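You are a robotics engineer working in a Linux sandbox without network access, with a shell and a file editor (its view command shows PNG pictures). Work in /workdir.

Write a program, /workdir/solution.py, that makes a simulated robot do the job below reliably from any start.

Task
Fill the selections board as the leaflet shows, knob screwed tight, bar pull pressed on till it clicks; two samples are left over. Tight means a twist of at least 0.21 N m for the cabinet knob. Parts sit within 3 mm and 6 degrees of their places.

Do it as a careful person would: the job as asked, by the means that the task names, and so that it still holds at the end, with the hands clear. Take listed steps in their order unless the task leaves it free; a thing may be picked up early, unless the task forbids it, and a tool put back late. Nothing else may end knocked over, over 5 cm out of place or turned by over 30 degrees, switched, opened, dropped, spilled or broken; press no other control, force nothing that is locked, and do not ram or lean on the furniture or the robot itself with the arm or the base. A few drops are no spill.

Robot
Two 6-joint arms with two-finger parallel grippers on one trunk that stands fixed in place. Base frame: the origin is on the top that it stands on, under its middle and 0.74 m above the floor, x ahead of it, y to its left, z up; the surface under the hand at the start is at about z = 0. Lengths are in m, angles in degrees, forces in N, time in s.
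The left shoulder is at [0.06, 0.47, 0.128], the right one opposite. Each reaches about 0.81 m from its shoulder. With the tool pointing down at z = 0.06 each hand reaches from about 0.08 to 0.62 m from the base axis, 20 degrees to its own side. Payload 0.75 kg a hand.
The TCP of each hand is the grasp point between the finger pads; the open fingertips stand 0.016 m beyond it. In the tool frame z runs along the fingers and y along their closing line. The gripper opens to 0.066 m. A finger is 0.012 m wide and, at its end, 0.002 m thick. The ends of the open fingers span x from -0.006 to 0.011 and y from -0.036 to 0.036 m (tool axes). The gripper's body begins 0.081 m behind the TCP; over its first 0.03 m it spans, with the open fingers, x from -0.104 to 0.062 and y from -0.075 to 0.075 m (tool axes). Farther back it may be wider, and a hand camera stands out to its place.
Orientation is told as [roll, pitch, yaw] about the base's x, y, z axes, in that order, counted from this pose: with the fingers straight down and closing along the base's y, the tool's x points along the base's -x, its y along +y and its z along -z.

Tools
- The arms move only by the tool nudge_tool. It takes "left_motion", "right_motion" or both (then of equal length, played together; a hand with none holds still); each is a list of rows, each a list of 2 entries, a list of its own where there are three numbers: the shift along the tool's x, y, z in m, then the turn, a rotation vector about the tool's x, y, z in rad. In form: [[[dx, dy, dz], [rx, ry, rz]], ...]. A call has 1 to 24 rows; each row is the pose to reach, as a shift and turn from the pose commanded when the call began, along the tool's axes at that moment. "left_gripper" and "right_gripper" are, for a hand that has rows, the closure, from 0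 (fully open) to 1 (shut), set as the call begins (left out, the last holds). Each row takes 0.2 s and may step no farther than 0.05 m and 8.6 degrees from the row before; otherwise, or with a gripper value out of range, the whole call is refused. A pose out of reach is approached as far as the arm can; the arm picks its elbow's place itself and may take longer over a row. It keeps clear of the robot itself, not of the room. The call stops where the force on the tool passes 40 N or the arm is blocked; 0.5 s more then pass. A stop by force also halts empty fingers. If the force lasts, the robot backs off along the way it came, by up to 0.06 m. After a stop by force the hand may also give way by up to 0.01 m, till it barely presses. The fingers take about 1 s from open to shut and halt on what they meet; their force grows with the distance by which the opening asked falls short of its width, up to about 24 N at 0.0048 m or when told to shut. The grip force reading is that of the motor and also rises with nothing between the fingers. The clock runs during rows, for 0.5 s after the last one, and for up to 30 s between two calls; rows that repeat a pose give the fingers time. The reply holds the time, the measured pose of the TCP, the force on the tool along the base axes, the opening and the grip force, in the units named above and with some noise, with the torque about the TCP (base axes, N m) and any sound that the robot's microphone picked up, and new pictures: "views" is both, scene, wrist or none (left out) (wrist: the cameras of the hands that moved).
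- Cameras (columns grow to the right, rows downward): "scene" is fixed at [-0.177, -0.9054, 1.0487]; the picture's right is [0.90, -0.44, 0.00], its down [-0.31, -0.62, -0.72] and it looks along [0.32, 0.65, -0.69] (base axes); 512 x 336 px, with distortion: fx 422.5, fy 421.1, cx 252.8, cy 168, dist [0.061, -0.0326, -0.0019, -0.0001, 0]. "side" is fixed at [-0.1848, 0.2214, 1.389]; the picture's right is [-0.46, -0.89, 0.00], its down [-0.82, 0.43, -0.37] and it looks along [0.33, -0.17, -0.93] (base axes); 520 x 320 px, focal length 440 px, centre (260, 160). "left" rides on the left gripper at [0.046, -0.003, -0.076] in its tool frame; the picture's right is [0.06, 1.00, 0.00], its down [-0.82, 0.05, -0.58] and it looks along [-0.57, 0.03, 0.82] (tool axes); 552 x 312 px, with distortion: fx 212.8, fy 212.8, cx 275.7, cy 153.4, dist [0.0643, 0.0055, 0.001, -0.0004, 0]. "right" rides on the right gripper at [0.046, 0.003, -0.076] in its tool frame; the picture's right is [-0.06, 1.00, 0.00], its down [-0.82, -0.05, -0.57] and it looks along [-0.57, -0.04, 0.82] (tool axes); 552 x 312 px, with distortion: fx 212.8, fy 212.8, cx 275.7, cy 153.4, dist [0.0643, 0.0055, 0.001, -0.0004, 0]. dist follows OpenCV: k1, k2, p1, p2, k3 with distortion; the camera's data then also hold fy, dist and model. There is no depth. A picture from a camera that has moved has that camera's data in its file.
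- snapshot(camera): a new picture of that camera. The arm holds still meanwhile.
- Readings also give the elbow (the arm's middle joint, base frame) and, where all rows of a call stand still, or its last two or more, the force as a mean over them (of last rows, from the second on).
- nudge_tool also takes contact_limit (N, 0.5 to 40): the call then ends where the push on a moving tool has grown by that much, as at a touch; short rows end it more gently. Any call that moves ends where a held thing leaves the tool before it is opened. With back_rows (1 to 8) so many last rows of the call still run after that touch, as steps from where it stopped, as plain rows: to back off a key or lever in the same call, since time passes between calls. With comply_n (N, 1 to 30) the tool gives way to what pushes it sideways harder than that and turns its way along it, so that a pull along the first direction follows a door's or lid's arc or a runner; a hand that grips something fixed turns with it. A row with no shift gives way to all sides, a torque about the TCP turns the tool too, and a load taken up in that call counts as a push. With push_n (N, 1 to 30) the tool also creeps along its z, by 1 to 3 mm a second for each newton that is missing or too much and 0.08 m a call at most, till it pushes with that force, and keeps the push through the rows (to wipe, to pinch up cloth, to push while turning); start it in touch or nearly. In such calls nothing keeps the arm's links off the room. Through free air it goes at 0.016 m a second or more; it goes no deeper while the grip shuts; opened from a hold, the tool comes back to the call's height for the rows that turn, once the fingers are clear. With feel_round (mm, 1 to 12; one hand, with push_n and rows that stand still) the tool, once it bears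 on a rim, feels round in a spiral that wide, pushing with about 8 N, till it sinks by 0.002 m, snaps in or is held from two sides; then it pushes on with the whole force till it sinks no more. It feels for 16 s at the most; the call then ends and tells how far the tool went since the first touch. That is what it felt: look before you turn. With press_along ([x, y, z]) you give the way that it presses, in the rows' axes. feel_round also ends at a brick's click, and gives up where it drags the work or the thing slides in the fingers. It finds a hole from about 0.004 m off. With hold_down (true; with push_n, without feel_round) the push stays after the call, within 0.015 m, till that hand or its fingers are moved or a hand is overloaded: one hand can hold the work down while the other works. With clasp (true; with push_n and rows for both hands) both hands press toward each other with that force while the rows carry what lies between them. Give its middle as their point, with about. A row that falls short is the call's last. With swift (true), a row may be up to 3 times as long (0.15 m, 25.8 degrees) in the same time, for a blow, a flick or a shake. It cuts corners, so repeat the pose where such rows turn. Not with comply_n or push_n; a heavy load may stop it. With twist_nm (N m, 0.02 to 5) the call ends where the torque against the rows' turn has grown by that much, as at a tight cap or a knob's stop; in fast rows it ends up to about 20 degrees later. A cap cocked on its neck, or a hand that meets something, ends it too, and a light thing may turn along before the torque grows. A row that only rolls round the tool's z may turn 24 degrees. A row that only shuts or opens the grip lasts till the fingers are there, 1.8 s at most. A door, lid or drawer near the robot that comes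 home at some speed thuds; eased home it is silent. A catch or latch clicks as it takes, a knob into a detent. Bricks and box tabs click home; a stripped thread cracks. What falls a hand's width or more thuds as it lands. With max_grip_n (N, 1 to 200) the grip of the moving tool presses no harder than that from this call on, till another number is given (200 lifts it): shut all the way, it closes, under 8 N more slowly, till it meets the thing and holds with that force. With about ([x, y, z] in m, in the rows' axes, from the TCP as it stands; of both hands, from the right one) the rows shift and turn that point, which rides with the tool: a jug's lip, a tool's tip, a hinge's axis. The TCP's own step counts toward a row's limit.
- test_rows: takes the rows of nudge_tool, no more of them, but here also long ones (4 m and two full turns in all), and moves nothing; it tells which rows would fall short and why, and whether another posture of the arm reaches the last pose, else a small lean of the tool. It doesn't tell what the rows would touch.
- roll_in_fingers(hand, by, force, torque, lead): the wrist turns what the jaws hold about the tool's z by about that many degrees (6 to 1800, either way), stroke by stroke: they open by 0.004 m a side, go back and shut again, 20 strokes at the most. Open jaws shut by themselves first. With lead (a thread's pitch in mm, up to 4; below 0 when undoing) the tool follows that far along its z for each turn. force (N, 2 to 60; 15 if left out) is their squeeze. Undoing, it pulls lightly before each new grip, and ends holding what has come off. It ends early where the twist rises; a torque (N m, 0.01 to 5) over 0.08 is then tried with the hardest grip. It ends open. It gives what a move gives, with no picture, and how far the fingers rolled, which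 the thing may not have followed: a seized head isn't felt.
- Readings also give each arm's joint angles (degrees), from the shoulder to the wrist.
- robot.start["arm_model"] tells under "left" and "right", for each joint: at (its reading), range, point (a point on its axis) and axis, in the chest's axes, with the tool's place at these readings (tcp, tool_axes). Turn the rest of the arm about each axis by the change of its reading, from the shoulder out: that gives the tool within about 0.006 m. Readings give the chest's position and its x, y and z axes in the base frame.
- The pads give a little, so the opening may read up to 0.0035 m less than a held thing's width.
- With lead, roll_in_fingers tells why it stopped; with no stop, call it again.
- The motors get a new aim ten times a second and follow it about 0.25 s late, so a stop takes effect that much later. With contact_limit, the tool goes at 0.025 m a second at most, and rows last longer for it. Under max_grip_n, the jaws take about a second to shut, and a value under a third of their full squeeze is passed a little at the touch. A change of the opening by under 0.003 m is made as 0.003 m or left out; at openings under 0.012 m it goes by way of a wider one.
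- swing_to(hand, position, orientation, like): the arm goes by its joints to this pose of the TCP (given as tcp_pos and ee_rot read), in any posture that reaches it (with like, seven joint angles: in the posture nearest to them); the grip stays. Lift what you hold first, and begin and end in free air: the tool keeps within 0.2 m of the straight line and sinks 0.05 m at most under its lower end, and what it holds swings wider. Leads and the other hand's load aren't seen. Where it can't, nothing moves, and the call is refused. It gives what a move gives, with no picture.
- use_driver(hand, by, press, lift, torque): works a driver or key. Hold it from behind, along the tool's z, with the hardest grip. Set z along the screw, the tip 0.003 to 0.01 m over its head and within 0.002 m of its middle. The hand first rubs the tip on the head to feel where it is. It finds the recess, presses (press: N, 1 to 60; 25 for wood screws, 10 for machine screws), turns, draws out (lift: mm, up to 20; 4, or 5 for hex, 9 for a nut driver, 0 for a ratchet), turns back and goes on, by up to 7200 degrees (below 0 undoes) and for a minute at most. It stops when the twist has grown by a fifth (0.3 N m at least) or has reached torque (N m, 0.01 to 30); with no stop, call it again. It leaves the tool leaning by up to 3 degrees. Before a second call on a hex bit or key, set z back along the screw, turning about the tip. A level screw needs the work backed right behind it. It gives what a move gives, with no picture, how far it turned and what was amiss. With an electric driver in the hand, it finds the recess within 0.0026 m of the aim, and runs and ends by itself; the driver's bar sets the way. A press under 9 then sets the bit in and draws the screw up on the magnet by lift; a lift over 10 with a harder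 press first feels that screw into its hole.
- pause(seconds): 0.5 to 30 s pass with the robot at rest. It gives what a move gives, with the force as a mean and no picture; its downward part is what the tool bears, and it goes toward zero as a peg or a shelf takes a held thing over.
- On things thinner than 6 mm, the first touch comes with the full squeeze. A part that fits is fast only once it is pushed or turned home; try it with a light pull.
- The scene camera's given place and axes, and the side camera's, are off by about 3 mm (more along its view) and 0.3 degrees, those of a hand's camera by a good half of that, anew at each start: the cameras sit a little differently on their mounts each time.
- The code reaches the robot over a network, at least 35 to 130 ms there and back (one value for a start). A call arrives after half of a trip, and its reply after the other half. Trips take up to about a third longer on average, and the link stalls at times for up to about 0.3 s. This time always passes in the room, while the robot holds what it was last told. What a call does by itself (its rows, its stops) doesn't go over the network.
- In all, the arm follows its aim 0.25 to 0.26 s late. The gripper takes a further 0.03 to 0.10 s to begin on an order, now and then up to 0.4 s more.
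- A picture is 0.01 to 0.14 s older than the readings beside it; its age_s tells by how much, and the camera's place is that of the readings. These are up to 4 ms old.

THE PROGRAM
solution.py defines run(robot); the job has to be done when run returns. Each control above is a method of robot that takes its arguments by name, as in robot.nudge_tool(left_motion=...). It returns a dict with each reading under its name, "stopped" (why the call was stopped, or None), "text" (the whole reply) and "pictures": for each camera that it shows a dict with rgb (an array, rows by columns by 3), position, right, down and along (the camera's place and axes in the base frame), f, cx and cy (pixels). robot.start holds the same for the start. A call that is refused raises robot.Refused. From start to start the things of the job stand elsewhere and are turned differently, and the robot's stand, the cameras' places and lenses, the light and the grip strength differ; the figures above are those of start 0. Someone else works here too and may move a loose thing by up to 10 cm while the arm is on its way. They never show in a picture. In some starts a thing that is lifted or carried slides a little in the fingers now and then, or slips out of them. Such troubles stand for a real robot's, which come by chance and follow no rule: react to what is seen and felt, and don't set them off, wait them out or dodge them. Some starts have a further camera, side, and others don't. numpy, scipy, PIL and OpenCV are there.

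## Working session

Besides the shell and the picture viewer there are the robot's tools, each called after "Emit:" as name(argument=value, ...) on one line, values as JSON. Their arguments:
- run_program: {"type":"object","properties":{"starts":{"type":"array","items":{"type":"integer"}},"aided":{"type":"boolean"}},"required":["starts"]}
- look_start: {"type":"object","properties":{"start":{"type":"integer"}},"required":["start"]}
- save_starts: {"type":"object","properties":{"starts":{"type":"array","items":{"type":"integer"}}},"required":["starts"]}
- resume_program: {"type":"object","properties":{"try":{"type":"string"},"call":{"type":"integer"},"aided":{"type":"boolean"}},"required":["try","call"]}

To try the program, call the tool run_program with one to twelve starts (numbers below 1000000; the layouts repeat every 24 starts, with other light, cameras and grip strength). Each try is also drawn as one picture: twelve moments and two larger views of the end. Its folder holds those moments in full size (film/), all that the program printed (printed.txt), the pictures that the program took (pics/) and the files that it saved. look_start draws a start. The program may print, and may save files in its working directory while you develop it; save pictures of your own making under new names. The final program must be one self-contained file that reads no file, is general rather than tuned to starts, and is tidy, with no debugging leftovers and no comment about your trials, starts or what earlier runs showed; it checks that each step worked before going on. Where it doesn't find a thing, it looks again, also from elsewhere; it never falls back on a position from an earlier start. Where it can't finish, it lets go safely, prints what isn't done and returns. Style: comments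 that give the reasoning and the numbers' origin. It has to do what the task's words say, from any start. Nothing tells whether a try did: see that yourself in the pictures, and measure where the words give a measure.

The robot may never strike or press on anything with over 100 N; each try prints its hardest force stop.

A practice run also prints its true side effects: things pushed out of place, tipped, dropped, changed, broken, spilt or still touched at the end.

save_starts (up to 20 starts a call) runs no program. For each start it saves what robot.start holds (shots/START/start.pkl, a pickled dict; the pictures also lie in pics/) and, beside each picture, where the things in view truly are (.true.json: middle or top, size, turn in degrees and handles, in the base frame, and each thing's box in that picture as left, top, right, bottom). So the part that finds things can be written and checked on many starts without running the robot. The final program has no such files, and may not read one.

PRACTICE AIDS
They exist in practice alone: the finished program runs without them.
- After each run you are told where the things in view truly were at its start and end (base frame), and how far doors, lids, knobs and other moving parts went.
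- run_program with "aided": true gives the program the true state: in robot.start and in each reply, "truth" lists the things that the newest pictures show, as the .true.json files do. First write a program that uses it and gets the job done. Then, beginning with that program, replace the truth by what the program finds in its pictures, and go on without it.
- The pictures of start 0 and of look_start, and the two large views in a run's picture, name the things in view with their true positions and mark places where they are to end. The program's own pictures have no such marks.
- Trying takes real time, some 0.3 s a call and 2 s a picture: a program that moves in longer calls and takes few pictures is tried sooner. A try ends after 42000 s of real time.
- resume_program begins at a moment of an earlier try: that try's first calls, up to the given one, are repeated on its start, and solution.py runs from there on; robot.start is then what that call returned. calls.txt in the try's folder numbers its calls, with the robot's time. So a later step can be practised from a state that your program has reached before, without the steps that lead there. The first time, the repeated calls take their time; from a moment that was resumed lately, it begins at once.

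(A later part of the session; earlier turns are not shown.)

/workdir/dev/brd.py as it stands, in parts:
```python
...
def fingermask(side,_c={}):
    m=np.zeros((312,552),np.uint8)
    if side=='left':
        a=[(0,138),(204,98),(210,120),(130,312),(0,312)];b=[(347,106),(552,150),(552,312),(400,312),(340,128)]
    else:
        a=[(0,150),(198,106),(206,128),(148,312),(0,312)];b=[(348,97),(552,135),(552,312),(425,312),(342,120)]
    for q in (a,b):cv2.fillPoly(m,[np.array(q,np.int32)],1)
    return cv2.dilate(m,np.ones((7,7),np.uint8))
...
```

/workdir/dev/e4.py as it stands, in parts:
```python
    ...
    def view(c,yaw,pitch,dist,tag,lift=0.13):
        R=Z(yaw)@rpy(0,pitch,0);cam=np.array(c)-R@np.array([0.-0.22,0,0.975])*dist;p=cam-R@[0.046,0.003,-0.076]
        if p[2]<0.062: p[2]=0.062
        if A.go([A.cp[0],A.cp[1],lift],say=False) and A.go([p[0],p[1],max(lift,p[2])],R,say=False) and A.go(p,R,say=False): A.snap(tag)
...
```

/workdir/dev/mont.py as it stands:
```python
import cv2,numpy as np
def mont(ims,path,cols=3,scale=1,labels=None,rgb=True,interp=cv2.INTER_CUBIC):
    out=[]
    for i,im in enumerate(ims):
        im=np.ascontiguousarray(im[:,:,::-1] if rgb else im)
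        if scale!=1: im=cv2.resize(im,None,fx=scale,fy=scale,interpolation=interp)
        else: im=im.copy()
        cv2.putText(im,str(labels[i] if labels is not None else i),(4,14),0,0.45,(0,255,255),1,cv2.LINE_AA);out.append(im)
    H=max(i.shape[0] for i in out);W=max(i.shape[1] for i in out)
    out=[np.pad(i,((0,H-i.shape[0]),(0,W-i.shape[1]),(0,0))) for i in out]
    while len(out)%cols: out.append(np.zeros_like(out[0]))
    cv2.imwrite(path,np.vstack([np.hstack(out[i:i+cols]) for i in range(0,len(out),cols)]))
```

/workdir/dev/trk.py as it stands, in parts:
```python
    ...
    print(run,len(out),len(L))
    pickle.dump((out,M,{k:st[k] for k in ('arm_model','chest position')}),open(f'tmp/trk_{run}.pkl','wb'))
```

View /workdir/tmp/a.png

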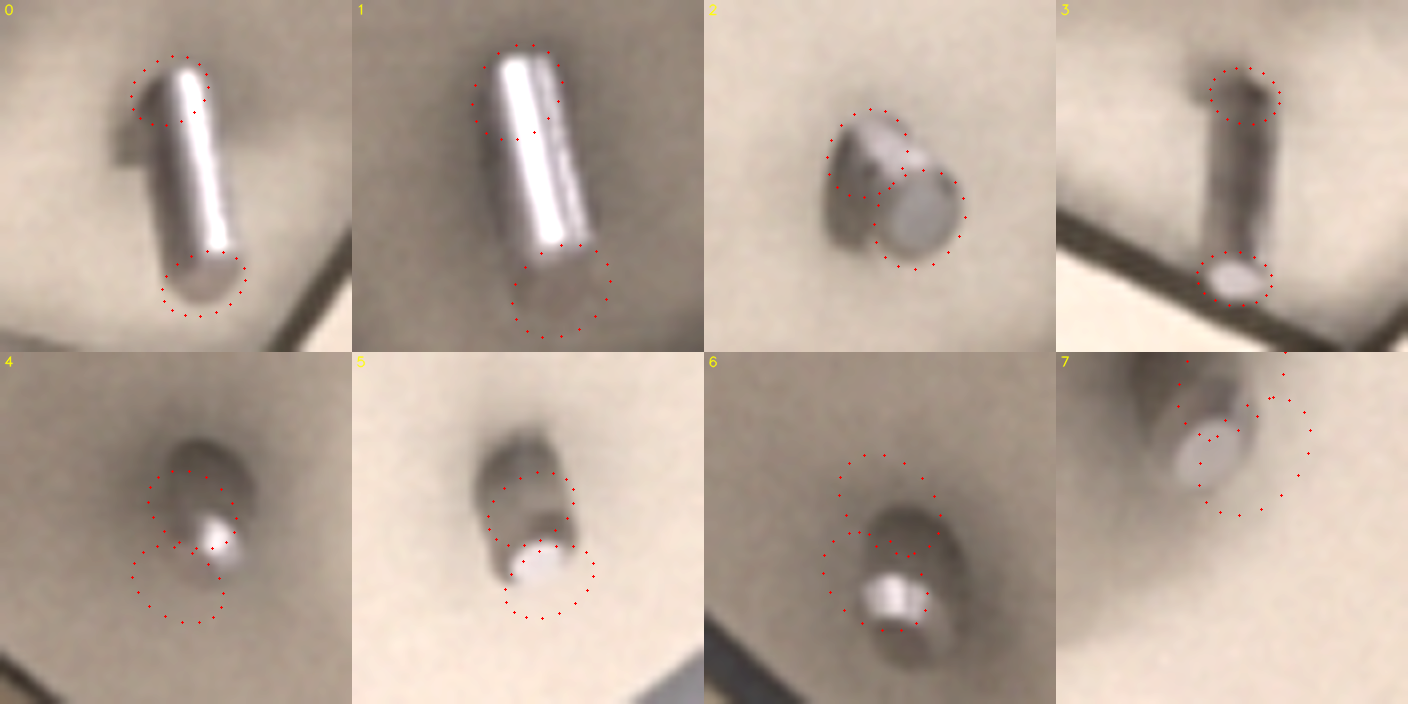

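```bash
cd /workdir
mkdir -p src; cat > src/10_geometry.py <<'EOF'
import cv2
import numpy as np
from scipy.spatial.transform import Rotation

MM = 0.001
DEG = np.pi / 180
UP = np.array([0.0, 0.0, 1.0])
TOOL_DOWN = np.diag([-1.0, 1.0, -1.0])  # the tool's axes at roll = pitch = yaw = 0


# --------------------------------------------------------------------------------------
# Geometry. A pose is a 4 x 4 matrix; most helpers also take stacks of them.
# --------------------------------------------------------------------------------------
def pose(position=(0, 0, 0), rotation=np.eye(3)):
    position, rotation = np.asarray(position, float), np.asarray(rotation, float)
    out = np.zeros(np.broadcast_shapes(position.shape[:-1], rotation.shape[:-2]) + (4, 4))
    out[..., :3, :3], out[..., :3, 3], out[..., 3, 3] = rotation, position, 1
    return out


def inverse(T):
    back = np.swapaxes(T[..., :3, :3], -1, -2)
    return pose(-(back @ T[..., :3, 3:])[..., 0], back)


def apply(T, points):
    return points @ np.swapaxes(T[..., :3, :3], -1, -2) + T[..., None, :3, 3]


def turn(axis, angle):
    """Rotation about axis 0, 1 or 2."""
    c, s = np.cos(angle), np.sin(angle)
    i, j = (axis + 1) % 3, (axis + 2) % 3
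    out = np.zeros(np.shape(angle) + (3, 3))
    out[..., axis, axis] = 1
    out[..., i, i], out[..., i, j], out[..., j, i], out[..., j, j] = c, -s, s, c
    return out


def rotation_of(vector):
    return Rotation.from_rotvec(vector).as_matrix()


def vector_of(rotation):
    return Rotation.from_matrix(rotation).as_rotvec()


def moved(T, step, pivot=None):
    """T shifted by step[:3] and turned by step[3:] about pivot, all in the outer frame."""
    step = np.asarray(step, float)
    pivot = T[:3, 3] if pivot is None else pivot
    spin = rotation_of(step[..., 3:])
    return pose(pivot + spin @ (T[:3, 3] - pivot) + step[..., :3], spin @ T[:3, :3])


def shifted(T, shift):
    return pose(T[:3, 3] + shift, T[:3, :3])


def difference(A, B):
    """The step for which moved(B, step) is A."""
    spin = A[..., :3, :3] @ np.swapaxes(B[..., :3, :3], -1, -2)
    return np.concatenate([A[..., :3, 3] - B[..., :3, 3], vector_of(spin)], axis=-1)


def flat_pose(x, y, z, yaw):
    return pose(np.stack(np.broadcast_arrays(x, y, z), axis=-1), turn(2, yaw))


def yaw_of(T):
    return np.arctan2(T[1, 0], T[0, 0])


def tool_axes(yaw, lean=0.0):
    """Fingers down, yawed, then leaning toward the side that the hand's camera looks to."""
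    return turn(2, yaw) @ turn(1, -lean) @ TOOL_DOWN


def wrap(angle, period=2 * np.pi):
    return (angle + period / 2) % period - period / 2


def unit(v):
    return v / (np.linalg.norm(v, axis=-1, keepdims=True) + 1e-12)


class Chain:
    """Closed-form kinematics of one arm: turret, two links in a plane, spherical wrist."""

    MOVING = [0, 1, 3, 4, 5, 6]  # the third of the seven listed joints is a dummy

    def __init__(self, start, side):
        model = start["arm_model"][side]
        points = np.array(model["point"])
        upper = points[3] - points[1]
        self.mirror = np.sign(model["axis"][0][2])
        self.shoulder = points[1] + start["chest position"]
        self.upper = np.linalg.norm(upper)
        self.fore = np.linalg.norm(points[5] - points[3])
        self.hand = np.linalg.norm(model["tcp"] - points[5])
        self.limits = np.array(model["range"])[self.MOVING] * DEG
        # The elbow stands a little ahead of the line that the shoulder's reading tells.
        outward = turn(2, self.mirror * model["at"][0] * DEG)[:, 0]
        self.bend = np.arctan2(upper @ outward, upper[2]) - model["at"][1] * DEG

    def forward(self, q):
        q = np.moveaxis(np.asarray(q, float), -1, 0)
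        turret = turn(2, self.mirror * q[0])
        upper = turret @ turn(1, q[1] + self.bend)
        fore = turret @ turn(1, q[1] + q[2])
        tool = fore @ turn(2, self.mirror * q[3]) @ turn(1, q[4]) @ turn(2, self.mirror * q[5])
        return pose(self.shoulder + self.upper * upper[..., 2] + self.fore * fore[..., 2]
                    + self.hand * tool[..., 2], tool)

    def joints(self, T):
        """Joint angles with the elbow up and the wrist bent down; NaN where out of reach."""
        wrist = T[..., :3, 3] - self.hand * T[..., :3, 2] - self.shoulder
        out, up = np.hypot(wrist[..., 0], wrist[..., 1]), wrist[..., 2]
        azimuth = np.arctan2(wrist[..., 1], wrist[..., 0])
        cosine = (out**2 + up**2 - self.upper**2 - self.fore**2) / (2 * self.upper * self.fore)
        elbow = np.arccos(np.where(abs(cosine) <= 1, cosine, np.nan))
        lift = np.arctan2(out, up) - np.arctan2(self.fore * np.sin(elbow),
                                                self.upper + self.fore * np.cos(elbow))
        rest = turn(1, -lift - elbow) @ turn(2, -azimuth) @ T[..., :3, :3]
        return np.stack([self.mirror * azimuth, lift - self.bend, elbow + self.bend,
                         self.mirror * np.arctan2(rest[..., 1, 2], rest[..., 0, 2]),
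                         np.arccos(np.clip(rest[..., 2, 2], -1, 1)),
                         self.mirror * np.arctan2(rest[..., 2, 1], -rest[..., 2, 0])], axis=-1)

    def margin(self, q):
        """How far the joints are from their limits, a straight elbow and a straight wrist."""
        low, high = self.limits.T.copy()
        low[2], low[4] = self.bend + 8 * DEG, 15 * DEG
        low[3], high[3] = -100 * DEG, 100 * DEG
        return np.nan_to_num(np.minimum(q - low, high - q).min(axis=-1), nan=-1.0)


EOF
cat > src/20_camera.py <<'EOF'
# --------------------------------------------------------------------------------------
# Pictures, and fitting the edges of a known shape to them
# --------------------------------------------------------------------------------------
def sample(image, uv):
    """Bilinear look-up at pixel positions of shape (rows, columns, 2)."""
    uv = np.clip(uv, -1e4, 1e4).astype(np.float32)
    return cv2.remap(image, uv[..., 0], uv[..., 1], cv2.INTER_LINEAR,
                     borderMode=cv2.BORDER_REPLICATE)


class View:
    """One picture with its lens, the camera's pose and the pixels that the fingers hide."""

    def __init__(self, picture):
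        self.rgb = np.asarray(picture["rgb"])
        axes = np.array([picture["right"], picture["down"], picture["along"]], float).T
        self.read = pose(picture["position"], Rotation.from_matrix(axes).as_matrix())
        self.pose = self.read
        self.focal = np.array([picture["f"], picture.get("fy", picture["f"])], float)
        self.centre = np.array([picture["cx"], picture["cy"]], float)
        self.dist = np.array(picture.get("dist", np.zeros(5)), float)
        self.hidden = np.zeros(self.rgb.shape[:2], np.uint8)

    def logs(self):
        """Log brightness, warmth (red over blue) and greenness: shade changes only the first."""
        r, g, b = np.moveaxis(np.log(self.rgb.astype(np.float32) + 6), -1, 0)
        return np.dstack([(r + g + b) / 3, r - b, g - (r + b) / 2])

    def pixels(self, local):
        """Pixel positions of points in the camera's frame."""
        xy = np.clip(local[..., :2] / np.maximum(local[..., 2:], 1e-4), -2.5, 2.5)
        x, y = xy[..., 0], xy[..., 1]
        k1, k2, p1, p2, k3 = self.dist
        r = x * x + y * y
        gain = 1 + r * (k1 + r * (k2 + r * k3))
        return self.centre + self.focal * np.stack(
            [x * gain + 2 * p1 * x * y + p2 * (r + 2 * x * x),
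             y * gain + 2 * p2 * x * y + p1 * (r + 2 * y * y)], axis=-1)

    def project(self, points):
        return self.pixels((points - self.pose[:3, 3]) @ self.pose[:3, :3])

    def clear(self, uv, border=3):
        """Which pixel positions are in the picture and not behind a finger."""
        rows, columns = self.hidden.shape
        u, v = uv[..., 0], uv[..., 1]
        inside = (u > border) & (u < columns - 1 - border) & (v > border) & (v < rows - 1 - border)
        return inside & (self.hidden[np.clip(v, 0, rows - 1).astype(int),
                                     np.clip(u, 0, columns - 1).astype(int)] == 0)

    def normals(self, T, edges):
        """Pixels of the edges of a body at T in the camera's frame, and their normals."""
        local = apply(T, edges.points)
        uv = self.pixels(local)
        along = self.pixels(local + 0.1 * MM * edges.tangents @ T[:3, :3].T) - uv
        across = self.pixels(local + 0.1 * MM * edges.outward @ T[:3, :3].T) - uv
        normal = unit(along[:, ::-1] * [1, -1])
        return uv, normal * np.sign((normal * across).sum(axis=1, keepdims=True))


class Edges:
    """Points on a body's edges, each with the edge's direction, a side and a label."""

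    def __init__(self, points, tangents, outward, labels=0):
        self.points = np.asarray(points, float)
        self.tangents = np.broadcast_to(tangents, self.points.shape)
        self.outward = np.broadcast_to(outward, self.points.shape)
        self.labels = np.broadcast_to(labels, len(self.points))

    def __len__(self):
        return len(self.points)

    def __getitem__(self, keep):
        return Edges(self.points[keep], self.tangents[keep], self.outward[keep], self.labels[keep])

    @staticmethod
    def joined(parts):
        return Edges(*(np.concatenate([getattr(part, name) for part in parts])
                       for name in ("points", "tangents", "outward", "labels")))


def rectangle(length, width):
    return np.array([[-1, -1], [1, -1], [1, 1], [-1, 1]]) * [length / 2, width / 2]


def regular(across, corners):
    """A regular polygon, anticlockwise, with one flat facing x."""
    angles = (np.arange(corners) + 0.5) * 2 * np.pi / corners
    return across / 2 / np.cos(np.pi / corners) * np.c_[np.cos(angles), np.sin(angles)]


def rim(polygon, z, spacing, side=1, label=0):
    """Edges round a level polygon; side -1 makes them face inward."""
    parts = []
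    for a, b in zip(polygon, np.roll(polygon, -1, axis=0)):
        length = np.linalg.norm(b - a)
        count = max(1, int(length / spacing))
        tangent = np.r_[(b - a) / length, 0]
        along = (np.arange(count) + 0.5) / count * length
        parts.append(Edges(np.r_[a, z] + along[:, None] * tangent, tangent,
                           side * np.cross(tangent, UP), label))
    return Edges.joined(parts)


def profiles(image, uv, normal, reach):
    """The image across each edge point, every quarter pixel, averaged along the edge."""
    steps = np.arange(-reach - 0.75, reach + 0.76, 0.25)
    line = uv[:, None] + steps[None, :, None] * normal[:, None]
    along = (normal[:, ::-1] * [1, -1])[:, None]
    values = sum(sample(image, line + k * along) for k in (-1, 0, 1)) / 3
    return steps[3:-3], values[:, 6:] - values[:, :-6]


def nearest_peak(steps, strength, reach):
    """Offset and height of the best peak in each row, near ones preferred."""
    middle = strength[:, 1:-1]
    peak = (middle >= strength[:, :-2]) & (middle > strength[:, 2:])
    best = np.argmax(np.where(peak, middle * np.exp(-0.6 * (steps[1:-1] / reach) ** 2), -9), axis=1)
    rows = np.arange(len(best))
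    a, b, c = (strength[rows, best + k] for k in range(3))
    fraction = np.clip(0.5 * (a - c) / np.minimum(a - 2 * b + c, -1e-9), -1, 1)
    return steps[best + 1] + 0.25 * fraction, np.where(peak[rows, best], b, 0)


def slopes(function, size):
    """Value and Jacobian at zero of a function that takes a stack of steps."""
    values = function(np.vstack([np.zeros(size), 1e-6 * np.eye(size)]))
    return values[0], (values[1:] - values[0]).T / 1e-6


def evolve(score, spread, rounds, first=3000, later=600):
    """Population search for the step with the best score(steps, round)."""
    random = np.random.default_rng(0)
    steps = random.normal(size=(first, len(spread))) * spread
    steps[0] = 0
    for number in range(rounds):
        prior = 0.003 * ((steps / spread) ** 2).sum(axis=1)
        elite = steps[np.argsort(prior - score(steps, number))[:40]]
        a, b, c = elite[random.integers(len(elite), size=(3, later))]
        noise = random.normal(size=a.shape) * spread * 0.05 * 0.8**number
        steps = np.vstack([elite, a + 0.45 * (b - c) + noise])
    return elite[0]


EOF
cat > src/30_board.py <<'EOF'
# --------------------------------------------------------------------------------------
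# The board. Its frame has the origin on the table under its middle, x toward the leaflet
# and y to the left. The figures were measured by triangulation from hand-camera pictures.
# --------------------------------------------------------------------------------------
BOARD_SIZE = (219 * MM, 348.6 * MM)
BOARD_TOP = 18 * MM
DOOR_MIDDLE, DOOR_SIZE, DOOR_TOP = np.array([40, -103]) * MM, (113.7 * MM, 115.6 * MM), 30 * MM
STUD, STUD_FOOT, STUD_TOP = np.array([40, -95]) * MM, 24 * MM, 45 * MM
PINS, PIN_TOP = np.array([40, -146]) * MM, 38 * MM  # midway between the two pins
LABELS = np.array([[-28, 100], [-28, 0], [-28, -103], [-99.1, 100], [-99.1, -72]]) * MM
LABEL_SHAPE = rectangle(11.4 * MM, 56.3 * MM)

# Which sample goes into which recess, in the order of the leaflet's steps 2 to 5.
RECESSES = {
    "oak": ((40, 135), rectangle(111 * MM, 46.9 * MM)),
    "walnut": ((40, 68), rectangle(111 * MM, 46.9 * MM)),
    "marble": ((72, 0), rectangle(45.9 * MM, 45.9 * MM)),
    "granite": ((8, 0), rectangle(45.9 * MM, 45.9 * MM)),
    "teal": ((-68, 135), regular(42.8 * MM, 6)),
    "orange": ((-68, 68), regular(42.8 * MM, 6)),
    "green": ((-68, -12), regular(38.7 * MM, 28)),
    "blue": ((-68, -72), regular(38.7 * MM, 28)),
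    "yellow": ((-68, -132), regular(38.7 * MM, 28)),
}
RECESS_RIMS = {name: np.array(at) * MM + shape for name, (at, shape) in RECESSES.items()}
DOOR_RIM = DOOR_MIDDLE + rectangle(*DOOR_SIZE)
DOOR_PANEL = STUD + rectangle(49.8 * MM, 39.8 * MM)

# Every edge faces its brighter side. The label tells recesses (their number), outlines
# that show only against what lies behind them (-2) and the rest (-1).
BOARD_EDGES = Edges.joined(
    [rim(shape, BOARD_TOP, 4 * MM, 1, number) for number, shape in enumerate(RECESS_RIMS.values())]
    + [rim(at + LABEL_SHAPE, BOARD_TOP, 4 * MM, -1, -1) for at in LABELS]
    + [rim(DOOR_PANEL, DOOR_TOP, 4 * MM, 1, -1), rim(DOOR_RIM, DOOR_TOP, 5 * MM, -1, -2),
       rim(rectangle(*BOARD_SIZE), BOARD_TOP, 7 * MM, 1, -2)])


def board_edges(eye, filled):
    """The edges that can be seen from eye (in the board's frame)."""
    edges = BOARD_EDGES
    points, sight = edges.points, eye - edges.points
    low = points[:, 2] < DOOR_TOP - MM
    facing = (sight * edges.outward).sum(axis=1) * np.where(low, 1, -1) > 0
    crossing = points + sight * ((DOOR_TOP - points[:, 2]) / sight[:, 2])[:, None]
    behind_door = low & (abs(crossing[:, :2] - DOOR_MIDDLE) < np.add(DOOR_SIZE, 3 * MM) / 2).all(1)
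    covered = np.isin(edges.labels, [n for n, name in enumerate(RECESSES) if name in filled])
    return edges[~(behind_door | covered | facing & (edges.labels == -2))]


def fit_board(view, board, spread, filled=()):
    """The camera's pose that lays the board's edges on the picture.

    spread is how far (m, rad) the view's pose may be off. Returns the pose, its information
    matrix and the share of the edge points that were found, or None."""
    camera = inverse(board) @ view.pose
    edges = board_edges(camera[:3, 3], filled)
    bright = view.logs()[..., 0].copy()
    uv, normal = view.normals(inverse(camera), edges)
    seen = view.clear(uv)
    if seen.sum() < 60:
        return None
    pivot = camera[:3, 3] + 0.1 * camera[:3, 2]
    points, normal = edges.points[seen][::2], normal[seen][::2]
    blurs = [b for b in (5, 5, 4, 3, 3, 2, 2, 1.5, 1.5, 1, 1) if b < 1.5 + 100 * spread[1]]
    gradients = {}
    for blur in set(blurs):
        smooth = cv2.GaussianBlur(bright, (0, 0), blur)
        free = cv2.dilate(view.hidden, np.ones((int(2 * blur) + 1,) * 2, np.uint8)) == 0
        gradients[blur] = np.dstack([cv2.Sobel(smooth, cv2.CV_32F, 1 - k, k, scale=blur / 8) * free
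                                     for k in (0, 1)])

    def score(steps, number):
        uv = view.pixels(apply(inverse(moved(camera, steps, pivot)), points))
        rise = (sample(gradients[blurs[number]], uv) * normal).sum(axis=-1)
        return np.tanh(rise / 0.05).mean(axis=1)

    wide = spread[1] > DEG
    step = evolve(score, np.repeat(spread, 3), len(blurs), *((6000, 1200) if wide else (1000, 400)))
    camera = moved(camera, step, pivot)
    for reach in (3, 2, 2, 2):
        uv, normal = view.normals(inverse(camera), edges)
        seen = view.clear(uv)
        if seen.sum() < 60:
            return None
        points, uv, normal = edges.points[seen], uv[seen], normal[seen]
        offset, height = nearest_peak(*profiles(bright, uv, normal, reach), reach)
        found = uv + offset[:, None] * normal
        trust = np.clip(height / 0.12, 0, 1) * (height > 0.03)
        for _ in range(3):
            miss, jacobian = slopes(lambda steps: ((view.pixels(apply(
                inverse(moved(camera, steps)), points)) - found) * normal).sum(axis=-1), 6)
            weight = trust / (1 + (miss / (0.2 * reach)) ** 2)
            information = jacobian.T @ (jacobian * weight[:, None]) + 100 * np.eye(6)
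            camera = moved(camera, -np.linalg.solve(information, jacobian.T @ (weight * miss)))
    axes = np.kron(np.eye(2), board[:3, :3])
    share = np.mean((abs(miss) < 0.7) & (trust > 0.2))
    # Neighbouring edge points err together, hence 0.5 px where a single one gives 0.2 px.
    return board @ camera, axes @ information @ axes.T / 0.5**2, share


def board_template(pixel):
    """Brightness and warmth of the board from above, against those of the table."""
    half = int(0.23 / pixel)
    image = np.zeros((2 * half + 1, 2 * half + 1, 2), np.float32)

    def paint(polygon, value):
        cv2.fillPoly(image, [np.round((polygon[:, ::-1] / pixel + half) * 16).astype(np.int32)],
                     value, shift=4)

    paint(rectangle(*BOARD_SIZE), (-0.35, -0.4))
    for shape in RECESS_RIMS.values():
        paint(shape, (-0.55, -0.4))
    for shape in [DOOR_RIM] + [at + LABEL_SHAPE for at in LABELS]:
        paint(shape, (0.1, -0.15))
    return image


def locate_board(view):
    """A first guess of the board's pose: correlate its plan with the picture laid flat."""
    pixel = 4 * MM
    xs, ys = np.arange(-0.1, 0.7, pixel), np.arange(-0.48, 0.48, pixel)
    uv = view.project(np.stack(np.broadcast_arrays(xs[:, None], ys, BOARD_TOP), axis=-1))
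    seen = view.clear(uv).astype(np.float32)[..., None]

    def band(image, weight):
        def mean(blur):
            total = cv2.GaussianBlur(weight, (0, 0), blur)[..., None] + 1e-3
            return cv2.GaussianBlur(image * weight, (0, 0), blur) / total
        return np.clip((mean(1.2) - mean(7)) * np.float32([1, 2]), -0.3, 0.3) * weight

    flat = band(sample(view.logs(), uv)[..., :2], seen)
    plan = board_template(pixel)
    plan = band(plan, np.ones_like(plan[..., :1]))
    half, best = len(plan) // 2, (-np.inf, None)
    for yaw in range(-40, 41, 4):
        spin = cv2.getRotationMatrix2D((half, half), yaw, 1)
        match = cv2.matchTemplate(flat, cv2.warpAffine(plan, spin, plan.shape[:2]), cv2.TM_CCORR)
        row, column = np.unravel_index(match.argmax(), match.shape)
        if match.max() > best[0]:
            best = match.max(), flat_pose(xs[row + half], ys[column + half], 0, yaw * DEG)
    return best[1]


EOF
cat > tmp/t.py <<'EOF'
import sys,pickle,time;sys.path.insert(0,'dev')
for f in ('10_geometry','20_camera','30_board'): exec(open(f'src/{f}.py').read())
from brd import fingermask
np.set_printoptions(precision=2,suppress=True,linewidth=200)
st=pickle.load(open('shots/2/start.pkl','rb'))
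L,M=pickle.load(open('runs/006_start2/log.pkl','rb'))
for side in ('left','right'):
    C=Chain(st,side);print(C.upper,C.fore,C.hand,C.bend/DEG)
    Ms=[m for m in M if m['side']==side];T=pose([m['p'] for m in Ms],[m['R'] for m in Ms]);q=C.joints(T)
    print(np.abs(q-[m['q'] for m in Ms]).max(0)/DEG,np.abs(C.forward(q)-T).max())
for l in [l for l in L if l['tag']=='board' and l['p'][2]>0.17][::3]:
    v=View(l['pic']);v.hidden=fingermask(l['side']);t=time.time();b=locate_board(v);t1=time.time()
    f=fit_board(v,b,(0.012,2.5*DEG))
    print(b[:2,3]*1000,round(yaw_of(b)/DEG),f and (difference(f[0],v.pose)*[1e3,1e3,1e3,57,57,57],round(f[2],2)),round(t1-t,2),round(time.time()-t1,2))
EOF
python3 tmp/t.py
```

```text
0.30587034835040805 0.2999620809369078 0.19972007911073938 11.234103400346267
[0.08 0.09 0.14 0.15 0.18 0.16] 5.551115123125783e-16
0.3058428845011765 0.3000914860505043 0.1998282762774078 11.215781517317037
[0.1  0.11 0.11 0.17 0.16 0.23] 5.551115123125783e-16
[332.  44.] 4 (array([10.24, 10.63, -0.66, -0.21,  2.74,  0.78]), np.float64(0.83)) 0.06 0.4
[308.  20.] 0 (array([ 15.46, -12.63,   2.19,   3.34,   0.9 ,  -1.98]), np.float64(0.93)) 0.05 0.36
[312.  12.] 4 (array([ 13.44, -25.57,  -0.57,   3.08,   2.03,   1.34]), np.float64(0.97)) 0.06 0.35
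[340.  -8.] 4 (array([ 16.4 , -45.84,   1.8 ,   1.01,   2.97,   1.15]), np.float64(0.95)) 0.05 0.24
[316.  20.] 4 (array([  9.01, -13.74,   1.51,   1.6 ,   2.12,   0.59]), np.float64(0.95)) 0.05 0.38
[328.  36.] 4 (array([ 7.9 , -3.68, -0.41,  0.12,  2.12,  0.38]), np.float64(0.92)) 0.05 0.43
[308.  12.] 4 (array([ -0.28, -32.73,   2.62,   3.73,   0.46,   2.75]), np.float64(0.91)) 0.06 0.48
[320.  12.] 4 (array([  5.12, -26.  ,   0.22,   2.22,   2.35,   1.48]), np.float64(0.98)) 0.06 0.43
[316.  16.] 4 (array([  9.17, -21.65,   2.73,   3.28,   1.89,   2.47]), np.float64(0.95)) 0.06 0.23
[268.  72.] 4 (array([-18.56,  41.85,  -1.81,  -1.22,  -2.91,  -0.09]), np.float64(0.79)) 0.05 0.42
[260.  44.] 4 (array([-23.64,   3.53,   0.05,  -0.35,  -3.3 ,  -0.79]), np.float64(0.76)) 0.06 0.3
[272.  84.] 4 (array([-11.3 ,  42.01,  -0.95,  -2.18,  -0.75,  -0.86]), np.float64(0.76)) 0.06 0.46
[276.  56.] 4 (array([-16.18,  16.43,   1.  ,  -1.83,  -3.15,  -0.37]), np.float64(0.9)) 0.06 0.31
[272.  40.] 4 (array([-19.75,   0.57,  -1.55,  -0.29,  -3.08,  -0.66]), np.float64(0.93)) 0.06 0.27
[264.  36.] 4 (array([-28.53,  -5.48,  -0.9 ,   0.87,  -4.81,  -0.2 ]), np.float64(0.88)) 0.06 0.39
[276.  32.] 8 (array([  9.01, -23.44,   2.27,   1.46,  -0.56,   3.98]), np.float64(0.8)) 0.06 0.34
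[280.  44.] 4 (array([-13.84,  14.57,  -0.78,  -0.7 ,  -1.64,  -0.4 ]), np.float64(0.76)) 0.06 0.4
[276.  16.] 8 (array([  9.47, -40.89,   3.15,   3.23,  -0.36,   4.82]), np.float64(0.65)) 0.06 0.4
```

```bash
cd /workdir; python3 - <<'EOF'
s=open('src/30_board.py').read()
s=s.replace('def fit_board(view, board, spread, filled=()):','def fit_board(view, spread, filled=()):')
s=s.replace("    camera = inverse(board) @ view.pose\n","    camera = view.pose\n")
s=s.replace("    axes = np.kron(np.eye(2), board[:3, :3])\n","")
s=s.replace("return board @ camera, axes @ information @ axes.T / 0.5**2, share","return camera, information / 0.5**2, share")
open('src/30_board.py','w').write(s)
EOF
cat > src/50_hand.py <<'EOF'
# --------------------------------------------------------------------------------------
# One arm: what its readings truly mean, and how to move it
# --------------------------------------------------------------------------------------
OPEN = 66 * MM

# How far an arm may be off what it reads: its six joints' zeros, its base against the board
# (shift, turn) and its camera on the gripper (shift, turn). The wrist has the large errors.
ERROR_SPREAD = np.r_[np.array([0.6, 0.8, 0.8, 3, 3, 3]) * DEG,
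                     np.array([50, 50, 5]) * MM, np.array([0.8, 0.8, 8]) * DEG,
                     np.array([2, 2, 2]) * MM, np.array([0.2, 0.2, 0.2]) * DEG]


class Hand:
    def __init__(self, robot, side):
        self.robot, self.side = robot, side
        self.chain = Chain(robot.start, side)
        self.note(robot.start)
        self.command = self.read
        self.camera_read = inverse(self.read) @ View(robot.start["pictures"][side]).read
        self.base_guess = pose()
        self.errors = np.zeros(len(ERROR_SPREAD))
        self.sightings = []
        self.finger_shift = None

    def note(self, reply):
        angles = Rotation.from_euler("xyz", reply[self.side + "_ee_rot"], degrees=True)
        self.read = pose(reply[self.side + "_tcp_pos"], angles.as_matrix() @ TOOL_DOWN)
        self.width = reply[self.side + "_width"]
        self.force = np.array(reply[self.side + "_ft_force"], float)
        self.torque = np.array(reply[self.side + "_ft_torque"], float)
        self.reply = reply

    # ---- the error model ----
    def base(self, errors=None):
        """The robot's base frame in the board's frame."""
        errors = self.errors if errors is None else errors
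        return moved(self.base_guess, errors[..., 6:12], np.zeros(3))

    def mount(self, errors=None):
        """The camera in the tool's frame."""
        errors = self.errors if errors is None else errors
        return moved(self.camera_read, errors[..., 12:])

    def tool_at(self, q):
        return self.base() @ self.chain.forward(q + self.errors[:6])

    def joints_for(self, tool):
        return self.chain.joints(inverse(self.base()) @ tool) - self.errors[:6]

    @property
    def tool(self):
        """Where the tool truly is, in the board's frame."""
        return self.tool_at(self.chain.joints(self.read))

    @property
    def aim(self):
        """Where the tool has been told to be."""
        return self.tool_at(self.chain.joints(self.command))

    def calibrate(self):
        """Fit the errors to all sightings of the board so far."""
        q, seen, information = map(np.array, zip(*self.sightings))
        # Play in the joints leaves about 0.3 mm and 0.06 degrees that no fixed error explains.
        play = np.diag([0.3 * MM] * 3 + [0.06 * DEG] * 3) ** 2
        whiten = np.swapaxes(np.linalg.cholesky(np.linalg.inv(np.linalg.inv(information) + play)), 1, 2)

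        def misses(steps):
            errors = self.errors + steps
            cameras = (self.base(errors)[:, None] @ self.chain.forward(q + errors[:, None, :6])
                       @ self.mount(errors)[:, None])
            gaps = difference(cameras.reshape(-1, 4, 4), np.tile(seen, (len(steps), 1, 1)))
            return (whiten @ gaps.reshape(len(steps), -1, 6, 1)).reshape(len(steps), -1)

        prior, centre = 1 / ERROR_SPREAD**2, np.zeros(len(ERROR_SPREAD))
        if self.finger_shift is not None:
            prior[12:15], centre[12:15] = 1 / (0.4 * MM) ** 2, self.finger_shift
        for number in range(5):
            miss, jacobian = slopes(misses, len(ERROR_SPREAD))
            size = (miss**2).reshape(-1, 6).mean(axis=1)
            weight = np.repeat(1 / (1 + size / 3) if number else np.ones_like(size), 6)
            self.errors = self.errors - np.linalg.solve(
                jacobian.T @ (jacobian * weight[:, None]) + np.diag(prior),
                jacobian.T @ (weight * miss) + prior * (self.errors - centre))
        return np.sqrt(size)

    def look(self):
        """A new picture, placed in the board's frame, with the fingers masked."""
        view = View(self.robot.snapshot(camera=self.side)["pictures"][self.side])
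        view.joints = self.chain.joints(view.read @ inverse(self.camera_read))
        view.hand, view.width = self, self.width
        view.pose = self.tool_at(view.joints) @ self.mount()
        view.hidden = finger_mask(view, self.mount(), self.width)
        return view

    # ---- motion ----
    def play(self, aims, closure=None, **options):
        """One call: a row for each of these poses of the tool (board's frame)."""
        commands = self.chain.forward(self.joints_for(np.array(aims)))
        if np.isnan(commands).any():
            raise Trouble("a pose is out of the arm's reach")
        steps = difference(inverse(self.command) @ commands, pose())
        options[self.side + "_motion"] = [[s[:3].tolist(), s[3:].tolist()] for s in steps]
        if closure is not None:
            options[self.side + "_gripper"] = float(np.clip(closure, 0, 1))
        reply = self.robot.nudge_tool(**options)
        self.note(reply)
        self.command = self.read if reply["stopped"] else commands[-1]
        return reply["stopped"]

    def follow(self, aims, **options):
        """Play a path of any length; 20 rows a call keep its turn under half a circle."""
        for first in range(0, len(aims), 20):
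            stopped = self.play(aims[first:first + 20], **options)
            if stopped:
                return stopped
        return None

    def line(self, goal, stride=30 * MM, start=None):
        """Rows along the straight line to goal."""
        start = self.aim if start is None else start
        gap = difference(goal, start)
        count = int(max(np.linalg.norm(gap[:3]) / stride, np.linalg.norm(gap[3:]) / (6 * DEG))) + 1
        return list(moved(start, np.arange(1, count + 1)[:, None] / count * gap))

    def arc(self, goal, start=None):
        """Rows along a straight line of the joints: never out of reach between two good poses."""
        a, b = self.joints_for(np.array([self.aim if start is None else start, goal]))
        fine = self.tool_at(a + np.linspace(0, 1, 21)[:, None] * (b - a))
        gaps = difference(fine[1:], fine[:-1])
        count = int(20 * max(np.linalg.norm(gaps[:, :3], axis=1).max() / (40 * MM),
                             np.linalg.norm(gaps[:, 3:], axis=1).max() / (7.5 * DEG))) + 1
        return list(self.tool_at(a + np.arange(1, count + 1)[:, None] / count * (b - a)))


EOF
cat > dev/common.py <<'EOF'
import pickle
np.set_printoptions(precision=2,suppress=True,linewidth=220)
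DATA=[]
def keep(tag,view,**kw):
    h=view.hand
    DATA.append(dict(tag=tag,side=h.side,rgb=view.rgb,read=view.read,pose=view.pose,focal=view.focal,centre=view.centre,dist=view.dist,joints=view.joints,width=view.width,mount=h.mount(),camera_read=h.camera_read,**kw))
def dump(): pickle.dump(DATA,open('data.pkl','wb'))
EOF
cat > dev/e5.py <<'EOF'
class Trouble(Exception): pass
def finger_mask(view,mount,width):
    m=np.zeros((312,552),np.uint8)
    if mount[1,3]<0.0 and view.hand.side=='left' or view.hand.side=='left':
        a=[(0,138),(204,98),(210,120),(130,312),(0,312)];b=[(347,106),(552,150),(552,312),(400,312),(340,128)]
    else:
        a=[(0,150),(198,106),(206,128),(148,312),(0,312)];b=[(348,97),(552,135),(552,312),(425,312),(342,120)]
    for q in (a,b):cv2.fillPoly(m,[np.array(q,np.int32)],1)
    return cv2.dilate(m,np.ones((13,13),np.uint8))
def looking(hand,at,yaw,lean,roll,dist,row=55):
    R=turn(2,yaw*DEG)@turn(0,roll*DEG)@tool_axes(0,lean*DEG)
    m=hand.mount();sight=R@m[:3,:3]@unit(np.array([0,(row-153.4)/212.8,1]))
    return pose(np.array(at)-sight*dist-R@m[:3,3],R)
def ok(hand,T): return hand.chain.margin(hand.joints_for(T))>4*DEG
def run(robot):
    H={s:Hand(robot,s) for s in('left','right')}
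    truth={}
    snap=robot.snapshot
    def snap2(camera):
        r=snap(camera=camera)
        for t in r.get('truth') or []: truth[t['name']]=t
        return r
    for t in robot.start['truth']: truth[t['name']]=t
    B=np.array(truth['selections board']['centre'])*[1,1,0]
    for s,h in H.items():
        sg=1 if s=='left' else -1
        h.follow(h.arc(pose([0.34,sg*0.42,0.25],TOOL_DOWN)))
    for s,h in H.items():
        sg=1 if s=='left' else -1
        h.follow(h.arc(pose([0.22,sg*0.10,0.24],tool_axes(-sg*25*DEG))))
        v=h.look();b=locate_board(v);h.base_guess=inverse(b);v.pose=h.base_guess@v.pose
        V=[]
        def sight(v,spread):
            f=fit_board(v,spread);V.append(v)
            if f and f[2]>0.6: h.sightings.append((v.joints,f[0],f[1]));r=h.calibrate()
            else: r=[-1]
            print(s,f and (difference(f[0],v.pose)*[1e3,1e3,1e3,57,57,57],round(f[2],2)),round(r[-1],1))
        sight(v,(0.012,2.5*DEG))
        for at,yaw,lean,roll,dist in (((-20,40),-70,15,0,0.26),((-40,30),-30,5,12,0.22),((-50,60),10,15,0,0.22),((0,80),-110,5,-10,0.22),((-40,60),-70,25,15,0.19),((-40,90),-45,-5,-12,0.19),((20,60),-90,0,10,0.2)):
            T=looking(h,[at[0]*MM,sg*at[1]*MM,BOARD_TOP],sg*yaw,lean,sg*roll,dist)
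            if not ok(h,T): print('skip');continue
            h.follow(h.arc(T));sight(h.look(),(0.006,1.5*DEG) if len(h.sightings)<4 else (0.002,0.5*DEG))
        print(h.errors/np.r_[[DEG]*6,[MM]*3,[DEG]*3,[MM]*3,[DEG]*3],(inverse(h.base())[:3,3]-B)*1000,h.calibrate())
        for v in V: v.pose=h.tool_at(v.joints)@h.mount();keep('cal',v)
        for x,y,z,yaw,lean in ((0.40,0.2,0.28,-35,20),(0.44,0.33,0.28,0,15),(0.36,0.33,0.28,0,5),(0.26,0.3,0.28,0,0),(0.17,0.26,0.28,0,-5),(0.12,0.23,0.28,0,-20),(0.14,0.24,0.28,-90,10),(0.3,0.42,0.28,60,0)):
            T=h.base()@pose([x,sg*y,z],tool_axes(sg*yaw*DEG,lean*DEG))
            if not ok(h,T): print('skip',x,y);continue
            h.follow(h.arc(T));keep('survey',h.look())
        if int(B[1]*1000)==-10 and s=='right' and abs(robot.start['left_tcp_pos'][0]-0.3324)<1e-4:
            h.follow(h.arc(h.base()@pose([0.45,-0.55,0.1],tool_axes(-20*DEG,0))))
            for c in (0,0.2,0.4,0.6,0.8,1.0,0):
                h.play([h.aim]*5,closure=c);keep('finger',h.look())
        rng=np.random.default_rng(1)
        for n,t in truth.items():
            P=np.array(t['centre'])-B
            if 'selections' in n or (P[1]>0.1)!=(s=='left') or abs(P[1])>0.65: continue
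            S=apply(h.base(),h.chain.shoulder[None])[0];az=np.arctan2(*(P-S)[1::-1])/DEG
            for k in range(30):
                T=looking(h,P,az+rng.uniform(-80,80),rng.uniform(0,20),0,rng.uniform(0.15,0.19),rng.uniform(45,80))
                tip=apply(T,np.array([[-0.104,y,-0.081] for y in(-.075,.075)]+[[0,0,0.016]]))
                if ok(h,T) and np.linalg.norm((T[:3,3]-S)[:2])>0.2 and not((tip[:,0]-0.73*tip[:,2]>0.11)&(abs(tip[:,1])<0.33)).any() and np.linalg.norm((T[:3,3]+B)[:2])>0.19 and T[2,3]>0.075: break
            else: continue
            up=lambda T:pose([T[0,3],T[1,3],0.17],T[:3,:3])
            if not(ok(h,up(T)) and ok(h,up(h.aim))): continue
            h.follow(h.line(up(h.aim))+h.arc(up(T),up(h.aim))+h.line(T,start=up(T)));keep('close',h.look(),name=n)
        h.follow(h.line(shifted(h.aim,[0,0,0.06])) if ok(h,shifted(h.aim,[0,0,0.06])) else [h.aim]);h.follow(h.arc(h.base()@pose([0.34,sg*0.42,0.25],TOOL_DOWN)))
    DATA.append(dict(tag='truth',truth=truth,B=B));dump()
EOF
cat > dev/mk.sh <<'EOF'
#!/bin/bash
cd /workdir; cat src/[0-8]*.py "$@" > solution.py
EOF
chmod +x dev/mk.sh; dev/mk.sh dev/common.py dev/e5.py
```

```text
(no output)
```

Emit:
run_program(starts=[0,2], aided=true)

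```text
start 0: the program ran to its end; ended at 157 s after 114 calls; force stops 0; side effects: none; picture: runs/008_start0/film.png
truly, at the start (base frame, m): oak flooring sample middle [0.467, 0.389, 0.01], turned 93.0 degrees; walnut flooring sample middle [0.329, 0.212, 0.01], turned -92.0 degrees; marble counter sample middle [0.243, 0.337, 0.01], turned 102.0 degrees; granite counter sample middle [0.221, 0.249, 0.01], turned 84.0 degrees; teal hexagon tile middle [0.299, -0.309, 0.009], turned -155.0 degrees; orange hexagon tile middle [0.192, -0.435, 0.009], turned -36.0 degrees; green paint puck middle [0.301, -0.422, 0.009], turned -17.0 degrees; blue paint puck middle [0.151, -0.107, 0.009], turned 67.0 degrees; yellow paint puck middle [0.096, -0.282, 0.009], turned 169.0 degrees; knob backplate middle [0.46, -0.319, 0.005], turned 104.0 degrees; cabinet knob middle [0.237, -0.226, 0.015], turned -81.0 degrees; bar pull middle [0.381, -0.417, 0.007], turned 0.0 degrees; selections board middle [0.305, -0.01, 0.023], turned -90.0 degrees; ash flooring sample middle [0.36, 0.3, 0.01], turned -90.0 degrees; pink paint puck middle [0.222, -0.31, 0.009], turned -90.0 degrees; selections leaflet middle [0.606, -0.007, 0.133], turned -87.0 degrees
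truly, at the end (base frame, m): oak flooring sample middle [0.467, 0.389, 0.01], turned 93.0 degrees; walnut flooring sample middle [0.329, 0.212, 0.01], turned -92.0 degrees; marble counter sample middle [0.243, 0.337, 0.01], turned 102.0 degrees; granite counter sample middle [0.221, 0.249, 0.01], turned 84.0 degrees; teal hexagon tile middle [0.299, -0.309, 0.009], turned -155.0 degrees; orange hexagon tile middle [0.192, -0.435, 0.009], turned -36.0 degrees; green paint puck middle [0.301, -0.422, 0.009], turned -17.0 degrees; blue paint puck middle [0.151, -0.107, 0.009], turned 67.0 degrees; yellow paint puck middle [0.096, -0.282, 0.009], turned 169.0 degrees; knob backplate middle [0.46, -0.319, 0.005], turned 104.0 degrees; cabinet knob middle [0.237, -0.226, 0.015], turned -81.0 degrees; bar pull middle [0.381, -0.417, 0.007], turned 0.0 degrees; ash flooring sample middle [0.36, 0.3, 0.01], turned -90.0 degrees; pink paint puck middle [0.222, -0.31, 0.009], turned -90.0 degrees; porch column middle [0.428, 0.795, 0.024], turned -90.0 degrees
left (array([ 5.34, 13.85,  2.75, -1.86,  0.6 , -2.7 ]), np.float64(0.98)) 0.0
left (array([ 0.46, -0.08, -0.35, -0.4 ,  0.49,  0.01]), np.float64(0.98)) 0.2
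left (array([1.19, 0.22, 0.37, 0.13, 0.15, 0.02]), np.float64(0.98)) 0.1
left (array([-0.5 ,  0.01,  0.  ,  0.05, -0.14, -0.08]), np.float64(1.0)) 0.3
left (array([ 1.26,  0.09,  0.15, -0.12,  0.27, -0.02]), np.float64(0.97)) 0.5
left (array([-0.4 , -0.47,  0.11,  0.02, -0.13,  0.11]), np.float64(0.95)) 0.4
left (array([ 0.1 , -0.21, -0.05,  0.06, -0.02,  0.05]), np.float64(0.95)) 0.4
left (array([ 0.23, -0.07,  0.08, -0.02,  0.12,  0.03]), np.float64(0.97)) 0.5
[ 0.01  0.4  -0.29  1.67 -0.96  0.86  2.08  9.37  3.42 -0.27 -0.21 -3.46  0.7   0.37 -1.31  0.08 -0.33 -0.01] [ 0.82 -3.33 -3.46] [0.41 0.3  0.24 0.68 0.54 0.48 0.4  0.47]
right (array([-2.52, -2.22, -6.19,  0.46, -0.57, -0.13]), np.float64(0.98)) 0.0
right (array([-0.34,  1.44,  0.88,  0.02,  0.23,  0.08]), np.float64(0.97)) 0.3
right (array([ 1.92, -0.07,  0.13, -0.2 ,  0.07, -0.14]), np.float64(1.0)) 0.2
right (array([ 0.34,  0.36, -0.11, -0.08, -0.03,  0.08]), np.float64(0.99)) 0.4
right (array([-0.36, -0.7 , -0.77, -0.01,  0.08, -0.08]), np.float64(0.95)) 0.3
right (array([ 0.71, -0.07,  0.34,  0.06,  0.13,  0.09]), np.float64(0.92)) 0.5
right (array([ 0.51, -0.28, -0.33,  0.03,  0.01, -0.01]), np.float64(0.95)) 0.4
right (array([ 0.12,  0.19,  0.08, -0.  ,  0.03,  0.  ]), np.float64(0.95)) 0.2
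[ 0.    0.43 -0.27 -0.17 -0.38  0.11 -3.33 -5.21 -0.72  0.05 -0.21 -0.02 -1.27  0.54  2.88 -0.18 -0.22 -0.  ] [ 2.33 -0.78  0.7 ] [0.48 0.41 0.48 0.38 0.4  0.52 0.39 0.22]

start 2: the program ran to its end; ended at 145 s after 100 calls; force stops 0; side effects: none; picture: runs/008_start2/film.png
truly, at the start (base frame, m): oak flooring sample middle [0.518, 0.463, 0.01], turned -89.0 degrees; walnut flooring sample middle [0.344, 0.283, 0.01], turned -94.0 degrees; marble counter sample middle [0.229, 0.447, 0.01], turned -46.0 degrees; granite counter sample middle [0.218, 0.324, 0.01], turned -137.0 degrees; teal hexagon tile middle [0.109, -0.196, 0.009], turned 135.0 degrees; orange hexagon tile middle [0.316, -0.211, 0.009], turned 38.0 degrees; green paint puck middle [0.13, -0.298, 0.009], turned 146.0 degrees; blue paint puck middle [0.379, -0.332, 0.009], turned 71.0 degrees; yellow paint puck middle [0.574, -0.294, 0.009], turned 56.0 degrees; knob backplate middle [0.482, -0.439, 0.005], turned -18.0 degrees; cabinet knob middle [0.311, -0.33, 0.015], turned -19.0 degrees; bar pull middle [0.459, -0.25, 0.007], turned -71.0 degrees; ash flooring sample middle [0.36, 0.35, 0.01], turned -90.0 degrees; selections leaflet middle [0.56, 0.072, 0.133], turned -83.0 degrees; selections board middle [0.305, 0.04, 0.023], turned -90.0 degrees; pink paint puck middle [0.222, -0.26, 0.009], turned -90.0 degrees
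truly, at the end (base frame, m): oak flooring sample middle [0.518, 0.463, 0.01], turned -89.0 degrees; walnut flooring sample middle [0.344, 0.283, 0.01], turned -94.0 degrees; marble counter sample middle [0.229, 0.447, 0.01], turned -46.0 degrees; granite counter sample middle [0.218, 0.324, 0.01], turned -137.0 degrees; teal hexagon tile middle [0.109, -0.196, 0.009], turned 135.0 degrees; orange hexagon tile middle [0.316, -0.211, 0.009], turned 38.0 degrees; green paint puck middle [0.13, -0.298, 0.009], turned 146.0 degrees; blue paint puck middle [0.379, -0.332, 0.009], turned 71.0 degrees; yellow paint puck middle [0.574, -0.294, 0.009], turned 56.0 degrees; knob backplate middle [0.482, -0.439, 0.005], turned -18.0 degrees; cabinet knob middle [0.311, -0.33, 0.015], turned -19.0 degrees; bar pull middle [0.459, -0.25, 0.007], turned -71.0 degrees; ash flooring sample middle [0.36, 0.35, 0.01], turned -90.0 degrees; selections leaflet middle [0.56, 0.072, 0.133], turned -83.0 degrees
left (array([  6.34, -23.53,   1.84,   2.97,   1.46,   1.29]), np.float64(0.98)) 0.0
left (array([ 1.26, -0.3 , -0.53,  0.11, -0.66,  0.04]), np.float64(0.98)) 0.2
left (array([ 2.05, -0.08,  1.15,  0.15,  0.27,  0.06]), np.float64(0.99)) 0.3
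left (array([ 0.26, -1.11, -0.02,  0.15,  0.08, -0.04]), np.float64(0.99)) 0.4
left (array([ 1.15,  1.01, -0.35, -0.1 ,  0.16, -0.04]), np.float64(0.97)) 0.4
left (array([-0.03, -0.36, -0.17, -0.16,  0.02, -0.04]), np.float64(0.91)) 0.5
left (array([ 0.1 , -0.06,  0.24,  0.08, -0.05, -0.07]), np.float64(0.95)) 0.5
left (array([ 0.67, -0.03,  0.43, -0.02,  0.14, -0.03]), np.float64(0.97)) 0.7
[ -0.03  -0.06  -0.57   0.29   3.71  -2.83  15.92 -24.55  -2.31   0.09   0.41   4.03   1.84   1.81   2.08  -0.19  -0.18  -0.  ] [-8.93  0.56  2.17] [0.81 0.61 0.26 0.51 0.48 0.51 0.5  0.7 ]
right (array([-14.  ,  -7.44,  -1.99,   0.5 ,  -3.35,   2.9 ]), np.float64(0.94)) 0.0
right (array([-4.33,  4.56,  0.45, -0.02,  1.65,  0.43]), np.float64(0.97)) 0.2
right (array([-3.68,  0.42, -0.68,  0.06, -0.2 , -0.09]), np.float64(0.99)) 0.4
right (array([-0.66, -0.71,  0.23, -0.16,  0.04,  0.1 ]), np.float64(0.96)) 0.3
right (array([-0.17, -0.47, -0.18, -0.01,  0.  , -0.06]), np.float64(0.92)) 0.2
right (array([0.42, 0.1 , 0.4 , 0.01, 0.06, 0.04]), np.float64(0.81)) 0.3
right (array([-0.05, -0.17, -0.46,  0.11, -0.17,  0.07]), np.float64(0.92)) 0.8
right (array([ 0.04,  0.1 ,  0.06,  0.02, -0.07,  0.01]), np.float64(0.94)) 0.3
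[  0.11  -0.01  -0.52  -3.57  -1.18   5.99 -46.55   7.13  -2.87   0.3    0.61   9.1    1.33   0.18  -1.39   0.04  -0.04   0.03] [17.37 -8.01  3.41] [0.64 0.61 0.77 0.33 0.35 0.47 0.77 0.32]
```

```bash
cd /workdir
python3 -c "
import sys;sys.path.insert(0,'dev')
from mont import *;import pickle
D=pickle.load(open('runs/008_start0/data.pkl','rb'))
S=[d for d in D if d['tag']=='survey']
mont([d['rgb'][:210] for d in S],'tmp/a.png',3,1)
S=[d for d in D if d['tag']=='finger'];print([d['width'] for d in S])
mont([(255*(d['rgb']/255.)**0.55).astype(np.uint8) for d in [S[i] for i in (0,2,3,5)]],'tmp/b.png',2,1.4)
"
```

```text
[0.066, 0.053, 0.0401, 0.0259, 0.013, 0.0, 0.066]
```

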